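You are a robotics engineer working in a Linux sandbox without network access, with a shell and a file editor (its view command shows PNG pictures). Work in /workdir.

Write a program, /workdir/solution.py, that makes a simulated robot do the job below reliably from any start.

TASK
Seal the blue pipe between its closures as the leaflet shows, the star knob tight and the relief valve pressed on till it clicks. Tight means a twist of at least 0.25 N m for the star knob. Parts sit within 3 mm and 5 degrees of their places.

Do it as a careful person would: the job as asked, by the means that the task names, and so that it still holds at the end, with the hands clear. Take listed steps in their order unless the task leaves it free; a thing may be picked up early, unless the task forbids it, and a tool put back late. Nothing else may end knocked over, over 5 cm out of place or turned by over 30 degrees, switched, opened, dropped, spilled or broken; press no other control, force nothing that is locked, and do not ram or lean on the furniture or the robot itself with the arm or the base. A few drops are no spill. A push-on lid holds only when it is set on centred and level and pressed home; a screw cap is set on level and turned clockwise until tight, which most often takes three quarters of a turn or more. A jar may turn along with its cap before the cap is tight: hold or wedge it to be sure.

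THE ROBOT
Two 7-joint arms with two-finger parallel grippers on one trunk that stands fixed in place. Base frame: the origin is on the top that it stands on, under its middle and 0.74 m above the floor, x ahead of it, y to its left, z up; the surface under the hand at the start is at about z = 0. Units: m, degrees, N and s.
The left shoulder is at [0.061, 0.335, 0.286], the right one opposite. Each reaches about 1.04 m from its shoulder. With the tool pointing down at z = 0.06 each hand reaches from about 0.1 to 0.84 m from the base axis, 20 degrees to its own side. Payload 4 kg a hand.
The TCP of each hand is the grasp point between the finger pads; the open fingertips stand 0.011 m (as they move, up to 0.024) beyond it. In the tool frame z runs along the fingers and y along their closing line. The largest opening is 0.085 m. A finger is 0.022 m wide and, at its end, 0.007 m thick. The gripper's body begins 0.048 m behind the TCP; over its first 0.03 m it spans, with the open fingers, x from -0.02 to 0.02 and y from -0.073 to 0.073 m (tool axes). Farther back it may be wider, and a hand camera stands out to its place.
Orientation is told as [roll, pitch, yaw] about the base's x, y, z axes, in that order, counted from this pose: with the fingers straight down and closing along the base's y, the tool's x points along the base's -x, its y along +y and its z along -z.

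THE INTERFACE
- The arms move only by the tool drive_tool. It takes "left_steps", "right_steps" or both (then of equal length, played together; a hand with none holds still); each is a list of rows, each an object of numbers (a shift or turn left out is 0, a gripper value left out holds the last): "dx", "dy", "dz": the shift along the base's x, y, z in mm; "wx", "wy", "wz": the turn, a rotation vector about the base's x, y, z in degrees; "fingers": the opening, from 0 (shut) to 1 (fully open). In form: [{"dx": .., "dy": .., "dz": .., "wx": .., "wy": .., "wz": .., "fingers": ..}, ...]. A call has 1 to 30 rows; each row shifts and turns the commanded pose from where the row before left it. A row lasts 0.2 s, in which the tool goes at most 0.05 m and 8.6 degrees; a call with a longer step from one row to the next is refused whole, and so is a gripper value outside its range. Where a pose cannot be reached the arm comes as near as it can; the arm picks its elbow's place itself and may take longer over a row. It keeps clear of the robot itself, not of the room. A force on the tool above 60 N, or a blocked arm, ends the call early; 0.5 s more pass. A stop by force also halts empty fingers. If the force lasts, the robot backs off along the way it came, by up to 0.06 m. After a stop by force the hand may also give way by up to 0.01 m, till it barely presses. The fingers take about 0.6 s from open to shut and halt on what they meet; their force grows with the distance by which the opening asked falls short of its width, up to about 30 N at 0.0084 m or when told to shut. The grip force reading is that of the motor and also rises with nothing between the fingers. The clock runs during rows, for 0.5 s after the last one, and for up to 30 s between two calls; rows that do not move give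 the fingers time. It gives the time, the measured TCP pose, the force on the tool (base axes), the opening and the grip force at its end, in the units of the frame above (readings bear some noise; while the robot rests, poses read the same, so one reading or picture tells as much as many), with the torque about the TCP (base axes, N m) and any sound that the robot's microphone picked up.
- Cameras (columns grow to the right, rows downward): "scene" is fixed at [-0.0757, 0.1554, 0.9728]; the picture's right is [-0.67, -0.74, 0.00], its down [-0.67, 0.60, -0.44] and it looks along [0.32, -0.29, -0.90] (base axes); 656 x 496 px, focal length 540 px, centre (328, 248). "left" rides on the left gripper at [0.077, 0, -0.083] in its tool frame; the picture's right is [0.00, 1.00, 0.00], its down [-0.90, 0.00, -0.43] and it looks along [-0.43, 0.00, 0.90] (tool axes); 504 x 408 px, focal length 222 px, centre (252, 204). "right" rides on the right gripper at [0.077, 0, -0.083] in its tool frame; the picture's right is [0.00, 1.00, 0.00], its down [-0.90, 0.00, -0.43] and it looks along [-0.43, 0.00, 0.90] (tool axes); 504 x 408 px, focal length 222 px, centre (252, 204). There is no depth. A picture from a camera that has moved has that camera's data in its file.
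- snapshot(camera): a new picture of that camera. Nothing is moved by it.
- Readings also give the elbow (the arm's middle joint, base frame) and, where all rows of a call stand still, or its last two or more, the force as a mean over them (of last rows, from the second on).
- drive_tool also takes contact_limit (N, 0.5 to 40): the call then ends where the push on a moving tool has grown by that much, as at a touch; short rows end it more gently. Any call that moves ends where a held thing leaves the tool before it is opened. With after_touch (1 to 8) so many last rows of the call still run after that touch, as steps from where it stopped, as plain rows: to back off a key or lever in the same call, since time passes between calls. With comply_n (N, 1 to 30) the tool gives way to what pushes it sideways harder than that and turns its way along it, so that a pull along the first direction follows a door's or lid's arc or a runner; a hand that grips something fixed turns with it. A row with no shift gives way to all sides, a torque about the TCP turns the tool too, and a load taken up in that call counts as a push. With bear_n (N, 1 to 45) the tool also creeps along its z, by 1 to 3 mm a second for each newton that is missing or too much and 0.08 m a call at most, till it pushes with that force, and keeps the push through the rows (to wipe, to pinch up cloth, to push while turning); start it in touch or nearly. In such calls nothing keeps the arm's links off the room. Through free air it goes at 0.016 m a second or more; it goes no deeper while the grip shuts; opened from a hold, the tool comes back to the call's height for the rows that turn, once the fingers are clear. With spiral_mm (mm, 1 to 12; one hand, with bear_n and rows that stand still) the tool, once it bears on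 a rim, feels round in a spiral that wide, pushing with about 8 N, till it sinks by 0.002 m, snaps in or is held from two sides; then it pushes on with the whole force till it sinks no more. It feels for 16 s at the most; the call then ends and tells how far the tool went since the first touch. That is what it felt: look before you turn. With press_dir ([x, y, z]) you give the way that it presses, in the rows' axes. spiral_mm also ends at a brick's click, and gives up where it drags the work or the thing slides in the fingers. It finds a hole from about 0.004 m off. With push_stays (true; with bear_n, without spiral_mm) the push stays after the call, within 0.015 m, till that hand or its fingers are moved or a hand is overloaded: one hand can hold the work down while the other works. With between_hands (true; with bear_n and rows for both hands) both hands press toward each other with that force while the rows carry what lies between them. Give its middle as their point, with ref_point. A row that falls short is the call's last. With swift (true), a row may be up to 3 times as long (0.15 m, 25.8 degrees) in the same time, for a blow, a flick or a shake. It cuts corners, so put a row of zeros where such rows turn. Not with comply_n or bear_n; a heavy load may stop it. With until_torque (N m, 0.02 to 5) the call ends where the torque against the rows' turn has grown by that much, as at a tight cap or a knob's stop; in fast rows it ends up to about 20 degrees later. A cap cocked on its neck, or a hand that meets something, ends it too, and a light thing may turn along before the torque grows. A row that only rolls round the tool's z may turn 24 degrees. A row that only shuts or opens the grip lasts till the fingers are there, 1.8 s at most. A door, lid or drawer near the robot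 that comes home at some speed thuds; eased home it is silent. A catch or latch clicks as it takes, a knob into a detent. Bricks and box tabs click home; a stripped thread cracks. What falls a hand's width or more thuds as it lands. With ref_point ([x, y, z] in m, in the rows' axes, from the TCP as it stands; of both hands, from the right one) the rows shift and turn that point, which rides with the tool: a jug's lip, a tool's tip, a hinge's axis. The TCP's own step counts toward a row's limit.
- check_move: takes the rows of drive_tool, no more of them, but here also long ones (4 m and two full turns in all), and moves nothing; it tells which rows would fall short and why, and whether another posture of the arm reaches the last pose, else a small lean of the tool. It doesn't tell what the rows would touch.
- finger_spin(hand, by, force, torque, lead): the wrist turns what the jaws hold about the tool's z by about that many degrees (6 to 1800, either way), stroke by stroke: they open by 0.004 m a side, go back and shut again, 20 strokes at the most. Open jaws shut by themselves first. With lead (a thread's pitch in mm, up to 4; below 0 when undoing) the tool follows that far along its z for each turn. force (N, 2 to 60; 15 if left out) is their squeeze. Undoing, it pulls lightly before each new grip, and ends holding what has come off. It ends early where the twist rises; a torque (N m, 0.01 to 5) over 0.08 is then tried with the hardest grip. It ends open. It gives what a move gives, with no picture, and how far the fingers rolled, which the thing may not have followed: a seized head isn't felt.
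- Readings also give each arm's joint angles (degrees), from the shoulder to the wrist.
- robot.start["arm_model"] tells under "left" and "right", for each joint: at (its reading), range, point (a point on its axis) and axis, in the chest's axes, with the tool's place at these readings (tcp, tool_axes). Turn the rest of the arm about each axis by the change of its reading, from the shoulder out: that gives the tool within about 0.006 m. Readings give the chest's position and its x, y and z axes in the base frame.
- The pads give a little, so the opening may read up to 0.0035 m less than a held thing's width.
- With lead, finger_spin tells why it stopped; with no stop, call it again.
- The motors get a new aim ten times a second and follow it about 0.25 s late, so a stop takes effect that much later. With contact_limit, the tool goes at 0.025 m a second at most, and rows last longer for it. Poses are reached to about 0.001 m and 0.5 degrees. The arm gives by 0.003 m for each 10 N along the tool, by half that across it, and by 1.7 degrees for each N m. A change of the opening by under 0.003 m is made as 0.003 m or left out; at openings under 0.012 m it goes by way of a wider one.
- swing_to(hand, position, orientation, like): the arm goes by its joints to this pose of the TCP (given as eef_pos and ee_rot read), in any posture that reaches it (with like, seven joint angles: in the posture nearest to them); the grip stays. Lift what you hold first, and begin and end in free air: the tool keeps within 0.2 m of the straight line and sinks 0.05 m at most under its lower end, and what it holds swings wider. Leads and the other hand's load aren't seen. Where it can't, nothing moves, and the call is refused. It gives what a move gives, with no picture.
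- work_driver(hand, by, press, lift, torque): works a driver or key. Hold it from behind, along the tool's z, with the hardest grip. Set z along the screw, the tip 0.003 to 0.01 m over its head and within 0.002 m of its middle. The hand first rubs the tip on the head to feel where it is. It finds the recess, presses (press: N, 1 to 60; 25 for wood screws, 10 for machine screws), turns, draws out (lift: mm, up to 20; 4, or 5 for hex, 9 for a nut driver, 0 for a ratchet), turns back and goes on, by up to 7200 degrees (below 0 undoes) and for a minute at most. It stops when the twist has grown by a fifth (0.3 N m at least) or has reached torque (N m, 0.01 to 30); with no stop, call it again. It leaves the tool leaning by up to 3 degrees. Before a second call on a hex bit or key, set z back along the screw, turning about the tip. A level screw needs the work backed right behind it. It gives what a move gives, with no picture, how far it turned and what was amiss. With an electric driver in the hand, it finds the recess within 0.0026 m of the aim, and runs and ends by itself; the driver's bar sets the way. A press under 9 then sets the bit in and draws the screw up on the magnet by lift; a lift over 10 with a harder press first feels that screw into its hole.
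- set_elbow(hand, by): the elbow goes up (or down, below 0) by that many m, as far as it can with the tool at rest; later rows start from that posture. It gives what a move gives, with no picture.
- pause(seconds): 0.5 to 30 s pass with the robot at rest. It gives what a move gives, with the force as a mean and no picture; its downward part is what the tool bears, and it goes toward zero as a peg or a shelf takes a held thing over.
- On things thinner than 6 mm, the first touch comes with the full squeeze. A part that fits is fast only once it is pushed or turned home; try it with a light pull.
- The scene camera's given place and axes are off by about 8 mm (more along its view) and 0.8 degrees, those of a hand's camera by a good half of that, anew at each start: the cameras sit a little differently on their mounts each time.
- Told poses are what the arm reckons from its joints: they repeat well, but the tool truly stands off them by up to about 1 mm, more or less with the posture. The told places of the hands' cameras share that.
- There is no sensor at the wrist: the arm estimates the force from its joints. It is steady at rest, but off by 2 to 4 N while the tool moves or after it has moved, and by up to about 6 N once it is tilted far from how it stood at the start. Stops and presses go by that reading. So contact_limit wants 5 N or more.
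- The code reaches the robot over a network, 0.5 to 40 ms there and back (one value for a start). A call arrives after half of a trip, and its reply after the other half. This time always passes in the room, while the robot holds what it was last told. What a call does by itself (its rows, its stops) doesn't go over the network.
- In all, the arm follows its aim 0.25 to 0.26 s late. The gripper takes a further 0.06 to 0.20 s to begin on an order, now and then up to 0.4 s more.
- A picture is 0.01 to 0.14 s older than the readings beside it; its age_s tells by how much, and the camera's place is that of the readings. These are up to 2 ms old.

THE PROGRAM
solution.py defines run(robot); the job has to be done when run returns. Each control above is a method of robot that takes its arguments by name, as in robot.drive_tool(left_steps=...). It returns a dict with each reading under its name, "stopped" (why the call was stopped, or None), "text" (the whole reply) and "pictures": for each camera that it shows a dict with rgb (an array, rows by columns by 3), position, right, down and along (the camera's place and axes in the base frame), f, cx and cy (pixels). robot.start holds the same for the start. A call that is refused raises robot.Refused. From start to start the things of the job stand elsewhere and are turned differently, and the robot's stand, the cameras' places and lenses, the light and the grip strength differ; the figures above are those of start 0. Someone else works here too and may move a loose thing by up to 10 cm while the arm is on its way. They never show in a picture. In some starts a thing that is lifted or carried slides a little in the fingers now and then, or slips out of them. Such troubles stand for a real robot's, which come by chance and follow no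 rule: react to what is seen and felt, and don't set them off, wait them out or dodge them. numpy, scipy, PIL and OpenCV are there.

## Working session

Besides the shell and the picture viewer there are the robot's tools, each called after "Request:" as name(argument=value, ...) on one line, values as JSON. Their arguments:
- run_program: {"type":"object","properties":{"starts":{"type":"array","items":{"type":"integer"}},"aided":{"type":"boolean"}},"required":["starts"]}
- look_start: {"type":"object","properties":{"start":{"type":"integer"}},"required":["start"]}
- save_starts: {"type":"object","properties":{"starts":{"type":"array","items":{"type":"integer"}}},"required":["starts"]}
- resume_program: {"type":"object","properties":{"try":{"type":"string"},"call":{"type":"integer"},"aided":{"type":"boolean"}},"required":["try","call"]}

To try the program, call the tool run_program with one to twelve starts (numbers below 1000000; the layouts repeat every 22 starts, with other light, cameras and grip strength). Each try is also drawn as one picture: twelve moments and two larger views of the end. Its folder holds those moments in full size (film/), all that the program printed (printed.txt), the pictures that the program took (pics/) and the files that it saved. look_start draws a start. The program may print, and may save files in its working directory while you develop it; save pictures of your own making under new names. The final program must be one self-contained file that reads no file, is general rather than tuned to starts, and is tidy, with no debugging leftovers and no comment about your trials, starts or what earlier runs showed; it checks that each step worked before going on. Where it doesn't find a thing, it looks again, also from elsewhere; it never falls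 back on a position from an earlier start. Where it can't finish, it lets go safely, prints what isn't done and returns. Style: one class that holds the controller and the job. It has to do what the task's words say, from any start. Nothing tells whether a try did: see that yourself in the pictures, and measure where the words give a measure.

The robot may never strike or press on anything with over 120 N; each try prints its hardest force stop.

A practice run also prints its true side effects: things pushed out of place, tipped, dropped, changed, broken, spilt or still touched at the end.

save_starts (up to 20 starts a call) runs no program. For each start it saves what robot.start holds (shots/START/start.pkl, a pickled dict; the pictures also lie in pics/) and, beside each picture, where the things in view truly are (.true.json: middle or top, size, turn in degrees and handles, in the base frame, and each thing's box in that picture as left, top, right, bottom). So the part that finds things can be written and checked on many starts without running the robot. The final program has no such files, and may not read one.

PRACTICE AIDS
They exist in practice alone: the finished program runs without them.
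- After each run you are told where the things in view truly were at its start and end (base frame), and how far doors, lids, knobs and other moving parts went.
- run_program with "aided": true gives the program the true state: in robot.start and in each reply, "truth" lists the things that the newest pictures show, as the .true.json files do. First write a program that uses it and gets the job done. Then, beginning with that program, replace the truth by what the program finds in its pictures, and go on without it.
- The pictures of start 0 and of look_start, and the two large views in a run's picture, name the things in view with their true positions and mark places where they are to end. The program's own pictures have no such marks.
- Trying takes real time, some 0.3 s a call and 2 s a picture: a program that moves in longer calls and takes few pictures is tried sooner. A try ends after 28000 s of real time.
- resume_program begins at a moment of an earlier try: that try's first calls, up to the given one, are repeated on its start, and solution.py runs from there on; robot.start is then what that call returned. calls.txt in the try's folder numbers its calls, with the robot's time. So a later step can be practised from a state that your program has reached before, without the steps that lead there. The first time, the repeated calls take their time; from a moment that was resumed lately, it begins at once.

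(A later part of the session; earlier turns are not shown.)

```bash
cd /workdir; cat src/e_job.py
```

```text
    # Planning grips

    def on_post(self, post, height):
        return self.plate.centre + self.plate.turn @ (post.x, 0, height)

    def place(self, step):
        """Where the step's part belongs."""
        return Bag(centre=self.on_post(step.post, step.foot + step.kind.length / 2), turn=step.turn)

    def approaches(self, hand, positions, rotations, height, width, obstacles):
        """The ways for a hand to come straight down by this height to one of the poses, with what each costs.

        After failures, chance has a say in the costs, so that another way is tried.
        """
        arm = self.arms[hand]
        joints, index = self.postures(arm, positions, rotations)
        if not len(joints):
            return []
        paths, room = self.track(arm, joints, height * UP)
        gaps = self.gaps(hand, paths.reshape(-1, 7), width, obstacles, False).reshape(*paths.shape[:2], -1).min(1)
        costs = np.exp(-gaps.clip(0) / 0.012).sum(1) + 2 * np.exp(-room / 0.15)
        costs += 0.5 * self.failures * self.random.random(len(costs))
        return [Bag(cost=costs[i], path=paths[i], rotation=rotations[index[i]])
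                for i in np.flatnonzero((room > 0.05) & (gaps.min(1) > 0.003))]

    def deliveries(self, step, hold, goal, obstacles):
        """The ways to bring a part, so held, down to the goal."""
        rotation, yaws = righted(hold, goal, FINGERS_DOWN), np.arange(0, 360, 15)
        if lies(goal.turn):
            yaws = [heading(goal.turn[:, 2]) - heading(rotation @ hold.turn[:, 2])]
        rotations, height = turned(yaws) @ rotation, CRUISE + step.kind.length / 2 - goal.centre[2]
        return self.approaches(hold.hand, goal.centre - rotations @ hold.centre, rotations, height,
                               step.width + 0.012, obstacles)

    def plan(self, step, thing, goal, slants):
        """The best way to take the thing so that the same hand can bring it to the goal (if any), or None.

        A camera that looks right along the part cannot tell its height, so such holds cost more.
        """
        top, best = thing.turn @ step.turn[2], None
        sides = [1] if not step.kind.alike else [-1, 1] if lies(thing.turn) else [np.sign(top[2])]
        at_thing, at_goal = self.surroundings(thing), self.surroundings()
        for hand, slant, side in product(HANDS, slants, sides):
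            rotations = stances(thing, side * top, slant)
            if not len(rotations):
                continue
            hold = hold_for(step, hand, slant, lies(thing.turn))
            off_axis = np.linalg.norm(np.cross(self.mounts[hand].origin - hold.centre, hold.turn[:, 2]))
            picks = self.approaches(hand, thing.centre - rotations @ hold.centre, rotations, CRUISE,
                                    step.width + 0.018, at_thing)
            for pick, drop in product(picks, self.deliveries(step, hold, goal, at_goal) if picks and goal else picks):
                way = np.abs(pick.path[-1] - self.joints(hand)) + np.abs(pick.path[-1] - drop.path[-1])
                tilt = max(angle_between(end.rotation[:, 2], -UP) for end in (pick, drop))
                cost = pick.cost + drop.cost + tilt / 45 + 0.2 * way @ LEVERS + 2 * np.exp(-(off_axis / 0.02) ** 2)
                if not best or cost < best.cost:
                    best = Bag(cost=cost, thing=thing, top=side * top, hold=hold, pick=pick, drop=drop)
        return best

    # Taking a part

    def take(self, step, plan):
        """Comes down on the part in stages, measuring it anew at each, and lifts it."""
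        hand, thing, rotation, top = plan.hold.hand, plan.thing, plan.pick.rotation, plan.top
        opening = step.width + 0.018
        self.clear_way(hand, np.vstack([plan.pick.path[[0, -1]], plan.drop.path[[0, -1]]]), FULL_OPENING)
        self.grip(hand, FULL_OPENING)
        self.travel(hand, plan.pick.path[-1])
        for height in (0.14, 0.06, 0.0, 0.0):
            view = self.look(hand)
            thing = self.follow(thing)
            if lies(thing.turn):
                axis = thing.turn[:, 2] * np.sign(thing.turn[:, 2] @ top)
                rotation, top = turned(heading(axis) - heading(top)) @ rotation, axis
            elif step.kind is KNOB and height > 0.1:
                rotation = turned((heading(thing.turn[:, 0]) - heading(rotation[:, 1]) + 18) % 36 - 18) @ rotation
            position = thing.centre - rotation @ plan.hold.centre
            self.check_way(hand, position, opening, self.surroundings(thing))
            if height < 0.1 and self.width(hand) > opening + 0.004:
                self.grip(hand, opening)
            if height == 0 and thing.view is not view:
                raise Setback("the %s is not to be seen" % step.kind.name)
            if self.position(hand)[2] > position[2] + height + 0.01:
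                if self.drive(hand, position + height * UP, rotation, **({} if height else {"contact_limit": 12})):
                    raise Setback(self.state["stopped"])
        self.settle(hand, position, rotation)
        self.loose.remove(thing)
        self.close_on(step, plan.hold, thing.centre)
        self.rise(hand)
        self.look(hand)

    def close_on(self, step, hold, centre):
        """Shuts the hand on the part whose middle is at this place."""
        hand = hold.hand
        self.grip(hand, step.squeeze)
        if not -0.009 < self.width(hand) - step.width < 0.004 or self.grip_force(hand) < 1:
            self.grip(hand, step.width + 0.018)
            raise Setback("the grip on the %s failed" % step.kind.name)
        self.hold, self.clicked = hold, False
        self.held = Bag(centre=(centre - self.position(hand)) @ self.rotation(hand) * (1, 0, 1), turn=hold.turn,
                        hand=hand, kind=step.kind, step=step, width=self.width(hand), force=self.grip_force(hand),
                        setbacks=0)

    def follow(self, thing):
        """The newest sighting of a thing that is expected to rest as before."""
        for other in self.loose:
            if same_rest(other, thing) and np.linalg.norm(other.centre - thing.centre) < 0.025:
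                return other
        self.search_around = thing.centre
        raise Setback("the %s is not where it was" % thing.kind.name)

    def notice_held(self, view):
        """Measures how the part has slid down or swivelled between the pads. Only a clear change is believed."""
        held, kind = self.held, self.held.kind
        tcp, tool = self.position(held.hand), self.rotation(held.hand)
        narrowed = min((self.width(held.hand) + 0.0003) / held.step.width, 1) if kind is SEAL else 1
        squeezed = held.turn.T @ np.diag([1, narrowed, 1]) @ held.turn
        pivot = UP * np.clip((0.015 * UP - held.centre) @ held.turn[:, 2], -kind.length / 2, kind.length / 2)
        bodies = [body(shape.colour, *(piece @ squeezed - pivot for piece in shape.pieces), kind=shape.kind)
                  for shape in kind.bodies]
        start, frame, tries = tcp + tool @ (held.centre + held.turn @ pivot), turned(heading(tool[:, 1]) - 90), []
        end_on = abs(unit(start - view.origin) @ tool @ held.turn[:, 2]) > 0.9
        wariness = 2 if end_on or kind is VALVE else 1  # Shiny sides fade from the picture at grazing angles.
        for slip, spin in product(SLIPS, kind.spins):
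            found = fit(view, bodies, start - slip.drop * UP, tool @ turned(0, slip.swivel) @ held.turn @ turned(spin),
                        [*slip.spread, 0.3 * (kind is KNOB)], frame, slip.reaches)
            found.credit = found.quality - wariness * slip.doubt - 30 * max(found.centre[2] - start[2], 0)
            tries.append(found)
        found = max(tries, key=lambda found: found.credit)
        centre, turn = (found.centre - found.turn @ pivot - tcp) @ tool, tool.T @ found.turn
        view.held, view.tries, view.hold = found, tries, Bag(centre=centre, turn=turn, old=Bag(**vars(held)))
        swung = max(kind.length / 2, kind.radius) * (turn - held.turn)[:, 2]
        moved = np.linalg.norm(centre - held.centre + [swung, -swung], axis=1).max()
        if found.credit > 0.35 and moved > wariness * 0.002:
            held.centre, held.turn = centre, turn
        cover(view, [tcp + tool @ held.centre + 1.1 * kind.corners @ (tool @ held.turn).T], 0)

    # Putting a part in its place

    def carry(self, step, goal):
        """Brings the held part above the goal."""
        hand = self.held.hand
        ways = self.deliveries(step, self.held, goal, self.surroundings())
        if not ways:
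            raise Setback("the %s hand cannot put the %s down there" % (hand, step.kind.name))
        for way in ways:
            way.cost += 0.2 * np.abs(way.path[-1] - self.joints(hand)) @ LEVERS
            way.cost += self.airway(hand, way.path[[0, -1]])[:, -1].min() < 0.055
        way = min(ways, key=lambda way: way.cost)
        self.clear_way(hand, way.path[[0, -1]], FULL_OPENING)
        self.travel(hand, way.path[-1])

    def pose_for(self, step, height, aside=0):
        """The tool's pose that holds the part upright around its post, with its foot at this height."""
        hold = self.held or self.hold
        rotation = righted(hold, step, self.rotation(hold.hand))
        return self.on_post(step.post, height + step.kind.length / 2) + aside - rotation @ hold.centre, rotation

    def foot_height(self):
        held = self.held
        return (self.position(held.hand) + self.rotation(held.hand) @ held.centre)[2] - held.kind.length / 2

    def guided(self, step):
        """Whether the held part is a snug one that is already on its post."""
        return not step.play and self.foot_height() < step.post.top

    def align(self, step, aside=0):
        """Centres the held part on its post by a new picture, unless the post already guides it."""
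        hand = self.held.hand
        self.look(hand)
        position, rotation = self.pose_for(step, self.foot_height(), aside)
        if np.linalg.norm(position - self.position(hand)) > 0.03 or self.plate.error > 0.008:
            raise Setback("the base plate is not where it was")
        if not self.guided(step):
            self.settle(hand, position, rotation)

    def lower(self, step, height, force, aside=0):
        """Lowers the held part until its foot is at this height, and tells whether it met something first."""
        hand = self.held.hand
        position, rotation = self.pose_for(step, height, aside)
        if self.guided(step):
            position, rotation = self.position(hand) + (height - self.foot_height()) * UP, None
        return self.drive(hand, position, rotation, stride=0.005, contact_limit=force)

    def insert(self, step):
        """Lowers the held part over its post until it rests, feeling around where it catches."""
        hand, entry = self.held.hand, max(step.post.top + 0.008, step.rest + 0.02)
        self.align(step)
        self.check_way(hand, self.pose_for(step, step.foot)[0], step.width + 0.012, self.surroundings())
        if self.foot_height() > entry:
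            self.lower(step, entry, 8)
        for aside in [0, *0.0017 * AROUND]:
            self.align(step, aside)
            if self.foot_height() > step.rest + 0.04:
                if not self.lower(step, step.rest + 0.025, 8, aside):
                    self.align(step, aside)
            if self.foot_height() < step.rest + 0.04:
                self.lower(step, step.rest - 0.012, step.force, aside)
            if self.foot_height() < step.rest + 0.004:
                return
            self.drive(hand, self.position(hand) + 0.012 * UP, stride=0.005)
        raise Setback("the %s does not go into its place" % step.name)

    def release(self, step):
        self.held = None
        self.grip(self.hold.hand, step.width + 0.012)

    def inspect(self, step, play=0.0):
        """Where a picture shows the part on its post. A part that is not there is a setback."""
        view, place = self.look(self.hold.hand), self.place(step)
        lean = 0.02 + 0.5 * play / step.kind.length
        spread = [0.0007 + play / 3] * 2 + [0.005, lean, lean, 0.3 * (step.kind is KNOB)]
        tries = [fit(view, step.kind.bodies, place.centre + lift * UP + aside, place.turn @ turned(spin), spread)
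                 for lift, aside, spin in product((0, 0.008, 0.016), 0.7 * play * AROUND[:7 if play else 1],
                                                  step.kind.spins)]
        found = max(tries, key=lambda found: found.quality - 3 * np.linalg.norm(found.centre - place.centre))
        found.foot = found.centre[2] - step.kind.length / 2
        view.seat = found
        if found.quality < 0.3:
            self.seated.remove(step)
            self.fallen.append(step.kind)
            raise Setback("the %s is not on its post" % step.name)
        return found

    def reach_for(self, step):
        """Brings the open hand down around a part that sits on its post, and tells where its middle is."""
        hand, opening, rotation = self.hold.hand, step.width + 0.018, self.pose_for(step, step.rest)[1]
        self.grip(hand, opening)
        for height in (0.03, 0.0):
            centre = self.inspect(step, step.play).centre
            position = centre - rotation @ self.hold.centre + height * UP
            self.check_way(hand, position, opening, self.surroundings())
            if self.drive(hand, position, rotation, stride=0.005, contact_limit=8):
                raise Setback("the hand does not get to the %s" % step.name)
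        self.settle(hand, position, rotation)
        return centre

    def take_back(self, step):
        """Grips a part again that does not sit right on its post, and lifts it a little."""
        self.close_on(step, self.hold, self.reach_for(step))
        self.seated.remove(step)
        self.drive(self.hold.hand, self.position(self.hold.hand) + 0.015 * UP, stride=0.005)

    def seat(self, step):
        """Puts the held part on its post and sees whether it rests there, even if it slipped on the way down."""
        for _ in range(4):
            astray = False
            try:
                self.insert(step)
            except Setback as setback:
                if self.held:
                    raise
                print("Setback:", setback)
                astray = step.play > 0
            self.release(step)
            self.seated.append(step)
            if not astray and self.inspect(step).foot < step.rest + 0.0045:
                return
            self.take_back(step)
        raise Setback("the %s does not sit right" % step.name)

    def tighten(self, step):
        """Turns the knob down until the twist has risen twice running. One that binds too early is taken off again."""
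        hand, rises = self.hold.hand, 0
        position, rotation = self.pose_for(step, step.rest)
        if np.linalg.norm(position - self.position(hand)) > 0.0025 or angle_between(self.rotation(hand)[:, 2], -UP) > 2:
            self.reach_for(step)
        for _ in range(8):
            self.call("finger_spin", hand=hand, by=720, lead=1.25, torque=TIGHTENING_TORQUE)
< truncated lines 270-271 >
...  if rises == 2:
                break
        if self.inspect(step).foot > step.foot + 0.004:
            self.call("finger_spin", hand=hand, by=-1800, lead=-1.25)
            self.take_back(step)
            raise Setback("the star knob does not run down its thread")
        if rises < 2:
            raise Setback("the star knob does not get tight")

    def press_on(self, step):
        """Presses on the valve's cap with the shut fingers until it has clicked and is firmly down.

        The arm gives sideways under the load, which would cock the valve, so each small step steers back.
        """
        hand, rotation = self.hold.hand, self.rotation(self.hold.hand)
        tip = toe(rotation, PAD_HALF_WIDTH)
        cap = self.on_post(step.post, step.foot + step.kind.length)
        home = cap - rotation @ tip
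        self.drive(hand, self.position(hand) * FLAT + (home[2] + 0.035) * UP)
        self.grip(hand, 0)
        self.check_way(hand, home, 0, self.surroundings())
        self.settle(hand, home + 0.012 * UP, rotation)
        unloaded, shifts = self.upward_force(hand), []
        for _ in range(25):
            lack = cap - self.position(hand) - self.rotation(hand) @ tip
            if self.upward_force(hand) - unloaded > (20 if self.clicked else 38) or lack[2] > 0.004:
                break
            shifts.append(lack * FLAT - 0.002 * UP)
            self.drive(hand, self.position(hand) + shifts[-1])
        self.drive(hand, self.position(hand) - sum(shifts), stride=0.01)
        self.settle(hand, home + 0.035 * UP, rotation)
        self.grip(hand, FULL_OPENING)
        self.inspect(step)
        if not self.clicked or abs(lack[2]) > 0.004:
            raise Setback("the relief valve does not go home")

    # Putting a part aside

    def room(self, spots, thing=None):
        """How far each spot on the bench is from everything but this thing."""
        feet = [drum(foot * FLAT, UP, 0.06, 1) for foot in (UP, *(arm.shoulder for arm in self.arms.values()))]
        distances = [distance for distance, _ in self.surroundings(thing)[1:]] + self.fixtures() + feet
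        return np.min([distance(spots) for distance in distances], 0)

    def free_spots(self):
        """Spots between the arms' feet and the leaflet that have room around them, those near the plate first."""
        front = self.leaflet.centre + block((-210, 210), 0, 0) @ self.leaflet.turn.T
        corners = np.vstack([front] + [arm.shoulder * FLAT for arm in self.arms.values()])
        spots = self.random.dirichlet([0.6] * 4, 300) @ corners
        room = self.room(spots)
        order = np.argsort(np.linalg.norm(spots - self.plate.centre, axis=1) - 2 * np.minimum(room, 0.1))
        chosen = []
        for spot in spots[order][room[order] > 0.06]:
            if all(np.linalg.norm(spot - other) > 0.07 for other in chosen):
                chosen.append(spot)
        return chosen

    def put_down(self, step, goal):
        """Stands or lays the held part on the bench."""
        hand = self.held.hand
        self.carry(step, goal)
        self.look(hand)
        rotation = righted(self.held, goal, self.rotation(hand))
        position = goal.centre - rotation @ self.held.centre
        self.check_way(hand, position, step.width + 0.012, self.surroundings())
        self.settle(hand, position + 0.025 * UP, rotation)
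        self.drive(hand, position - 0.001 * UP, rotation, stride=0.005, contact_limit=6)
        self.release(step)
        self.loose.append(Bag(kind=step.kind, centre=goal.centre, turn=goal.turn, error=0.003, credit=0.5, lead=0.15))
        self.look(hand)
        self.rise(hand)

    def nudge(self, step, thing):
        """Strokes a lying part toward free room with the shut fingertips. A slender one rolls, a short one tips."""
        kind, obstacles, options = step.kind, self.surroundings(thing), []
        top = unit(thing.turn @ step.turn[2] * FLAT)
        ways = np.cross(top, [UP, -UP]) if kind.slender else np.array([top, -top])
        way = ways[(np.minimum(self.room(thing.centre + 0.02 * ways, thing), 0.06) - 0.01 * ways @ top).argmax()]
        behind, stroke = (0.004, 0.022) if kind.slender else (0.027, 0.052)
        corners = kind.corners @ thing.turn.T
        crest = corners[corners[:, 2] > corners[:, 2].max() - 0.0015].mean(0)
        rotations = pointing(*(x.ravel() for x in np.meshgrid(heading(way) + np.arange(0, 360, 45), NUDGING_TILTS)))
        toes = np.array([rotation @ toe(rotation, 0.007) for rotation in rotations])
        for hand, along in product(HANDS, {0, 0.3 * kind.slender, -0.3 * kind.slender}):
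            above = crest + along * kind.length * top - behind * way + 0.01 * UP
            options += [Bag(hand=hand, above=above, **vars(option)) for option in
                        self.approaches(hand, thing.centre + above - toes, rotations, CRUISE, 0, obstacles)]
        if not options:
            raise Setback("no hand gets to the %s" % step.name)
        best = min(options, key=lambda option: option.cost + angle_between(option.rotation[:, 2], -UP) / 30)
        hand, rotation = best.hand, best.rotation
        self.clear_way(hand, best.path[[0, -1]], FULL_OPENING)
        self.grip(hand, FULL_OPENING)
        self.travel(hand, best.path[-1])
        for height, width in ((0.1, FULL_OPENING), (0, 0)):
            self.look(hand)
            thing = self.follow(thing)
            position = thing.centre + best.above - rotation @ toe(rotation, 0.007)
            self.grip(hand, width)
            self.check_way(hand, position + height * UP, width, obstacles)
            self.drive(hand, position + height * UP, rotation)
        for start in (position, position + stroke / 2 * way)[:1 + kind.slender]:
            self.check_way(hand, start + stroke * way, 0, obstacles)
            self.settle(hand, start, rotation)
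            self.drive(hand, start - 0.014 * UP, stride=0.002, contact_limit=5)
            self.drive(hand, self.position(hand) - 0.002 * UP)
            self.drive(hand, self.position(hand) + stroke * way, stride=0.002)
            self.drive(hand, self.position(hand) + 0.012 * UP, stride=0.003)
        self.loose.remove(thing)
        self.search_around = thing.centre
        self.drive(hand, position + 0.03 * UP)
        self.rise(hand)
        self.grip(hand, FULL_OPENING)
        self.look(hand)

    def relay(self, step, thing):
        """Moves a part that no hand can take straight to its place, if possible to where one can."""
        lying, options = lies(thing.turn) and step.kind.slender, []
        slants, turns = (LYING_SLANTS, turned(np.arange(0, 360, 30), 90)) if lying else (SLANTS, [step.turn])
        for spot in self.free_spots()[:12] if self.plan(step, thing, None, slants) else ():
            for goal in (on_spot(step.kind, spot, turn) for turn in turns):
                plan = self.plan(step, thing, goal, slants)
                if plan:
                    onward = self.plan(step, goal, self.place(step), step.slants)
                    cost = 2 * onward.cost if onward else 100 + 10 * self.random.random()
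                    options.append(Bag(cost=plan.cost + cost, plan=plan, goal=goal, onward=onward))
            if any(option.onward for option in options):
                break
        if options:
            best = min(options, key=lambda option: option.cost)
            self.take(step, best.plan)
            self.put_down(step, best.goal)
        elif lies(thing.turn):
            self.nudge(step, thing)
        else:
            raise Setback("no hand can take the %s" % step.name)

    def put_aside(self):
        """Gets rid of the held part without dropping it."""
        step, hand = self.held.step, self.held.hand
        turns = [step.turn, *turned(np.arange(0, 360, 60), 90)][:7 if step.kind.slender else 1]
        for turn, spot in product(turns, self.free_spots()):
            goal = on_spot(step.kind, spot, turn)
            if self.deliveries(step, self.held, goal, self.surroundings()):
                self.put_down(step, goal)
                return
        self.drive(hand, self.position(hand) - self.foot_height() * UP, contact_limit=6)
        self.release(step)
        self.rise(hand)

    # Turning a part over

    def meet(self, offset, facing):
        """Brings the hand with the part over a free spot, and the other hand a little way in front of it.

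        The offset and the facing tell the first hand's pose in the other one's tool frame once both have the part.
        """
        giver, taker, count = self.held.hand, OTHER[self.held.hand], 12000
        spots = self.random.choice(self.free_spots(), count) + self.random.uniform(0.28, 0.5, (count, 1)) * UP
        rotations = Rotation.random(count, self.random).as_matrix()
        giving, index = self.postures(self.arms[giver], spots + rotations @ offset, rotations @ facing)
        free = self.airway(giver, giving)[:, :-1].min(1) > 0.025
        taking, pair = self.postures(self.arms[taker], spots[index[free]], rotations[index[free]])
        giving, index = giving[free][pair], index[free][pair]
        paths, room = self.track(self.arms[taker], taking, -STANDOFF * rotations[index, :, 2])
        gaps = np.minimum(*(self.airway(taker, paths[:, end])[:, :-1].min(1) for end in (0, -1)))
        taking, ways = paths[:, -1], []
        costs = (np.abs(giving - self.joints(giver)) + np.abs(taking - self.joints(taker))) @ LEVERS
        costs += 5 * spots[index, 2] - 2 * room + 3 * np.exp(-gaps / 0.04)
        for i in np.flatnonzero((gaps > 0.025) & (room > 0.1)):
            centres, radii = self.balls(giver, giving[[i]], self.width(giver))
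            if self.apart(*self.balls(taker, taking[[i]], self.width(taker)), centres[0], radii).min() > 0.025:
                ways.append(i)
        for i in sorted(ways, key=lambda i: costs[i])[:20:5]:
            with suppress(NoWay):
                self.clear_way(giver, np.linspace(self.joints(giver), giving[i], 4), FULL_OPENING)
                self.travel(giver, giving[i])
                self.travel(taker, taking[i])
                return
        raise Setback("the hands have no room to meet")

    def hand_over(self, step):
        """Passes the held part to the other hand, which takes it from the opposite side and crosswise."""
        held, giver, taker = self.held, self.held.hand, OTHER[self.held.hand]
        hold = hold_for(step, taker, 0)
        facing = hold.turn @ turned(-heading(held.turn[1])) @ held.turn.T
        offset = hold.centre + 0.001 * UP - facing @ held.centre
        self.grip(taker, step.width + 0.018)
        self.meet(offset, facing)
        rotation = self.rotation(giver) @ facing.T
        position = self.position(giver) - rotation @ offset
        try:
            self.settle(taker, position - 0.03 * rotation[:, 2], rotation)
            if self.drive(taker, position, rotation, stride=0.005, contact_limit=8):
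                raise Setback(self.state["stopped"])
            self.settle(taker, position, rotation)
            self.close_on(step, hold, position + rotation @ (offset + facing @ held.centre))
            self.grip(giver, held.step.width + 0.018)
        finally:
            self.drive(taker, position - STANDOFF * rotation[:, 2], rotation, stride=0.01)

    def turn_over(self, step, things):
        """Takes a part that rests upside down and stands it on the bench the right way up."""
        plans = [self.plan(inverted(step), thing, None, SLANTS) for thing in things]
        if not any(plans):
            raise Setback("no hand can take the %s" % step.name)
        self.take(inverted(step), min(filter(None, plans), key=lambda plan: plan.cost))
        self.hand_over(step)
        self.put_aside()

    # The job

    def fetch(self, step):
        """Finds the step's part and takes it, by way of another spot if need be."""
        self.survey([step.kind])
        things = self.believed(step.kind)
        if not (things and self.plate and self.leaflet):
            raise Setback("the %s, the base plate or the leaflet is not to be found" % step.name)
        handy = [thing for thing in things if step.kind.alike or thing.turn[2] @ step.turn[2] > -0.5]
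        plans = [self.plan(step, thing, self.place(step), step.slants) for thing in handy]
        if any(plans):
            self.take(step, min(filter(None, plans), key=lambda plan: plan.cost))
        elif handy:
            self.relay(step, handy[self.failures % len(handy)])
        else:
            self.turn_over(step, things)

    def assemble(self, step):
        """Does whatever is left to do of a step."""
        for _ in range(3):
            if not self.held and step not in self.seated:
                self.fetch(step)
        if self.held:
            self.survey([])
            if not self.plate:
                raise Setback("the base plate is not to be found")
            self.carry(step, self.place(step))
            self.seat(step)
        if step not in self.seated:
            raise Setback("no hand can take the %s to its place" % step.name)
        if step.kind is KNOB:
            self.tighten(step)
        if step.kind is VALVE:
            self.press_on(step)
        self.rise(self.hold.hand)

    def recover(self, giving_up=False):
        """Frees the empty hands and lifts both. A part that has twice given trouble is put down to be taken anew."""
        for hand in HANDS:
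            if self.width(hand) < 0.055 and not (self.held and self.held.hand == hand):
                self.grip(hand, 0.058)
            self.rise(hand)
        self.look("scene")
        if self.held:
            self.held.setbacks += 1
            if giving_up or self.held.setbacks > 1:
                self.put_aside()

    def attempt(self, action, *arguments):
        """Tells whether the action got through."""
        try:
            action(*arguments)
        except (Setback, self.robot.Refused) as setback:
            print("Setback:", setback)
            return False
        return True

    def run(self):
        for camera in ("scene", *HANDS):
            self.look(camera, self.robot.start["pictures"][camera])
        for hand in HANDS:
            self.attempt(self.rise, hand)
        self.attempt(self.survey, [step.kind for step in STEPS])
        left = list(STEPS)
        while left and self.failures < 8:
            if self.attempt(self.assemble, left[0]):
                left, self.failures = left[1:], 0
            else:
                self.failures += 1
                self.attempt(self.recover)
        if left:
            self.attempt(self.recover, True)
            print("Not done:", ", ".join(step.name for step in left))
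        else:
            self.attempt(self.make_way, self.hold.hand, self.on_post(ROD, ROD.top)[None], 0.05)
            print("The pipe is sealed, the star knob is tight and the relief valve is on.")


def run(robot):
    PipeTestJob(robot).run()
```

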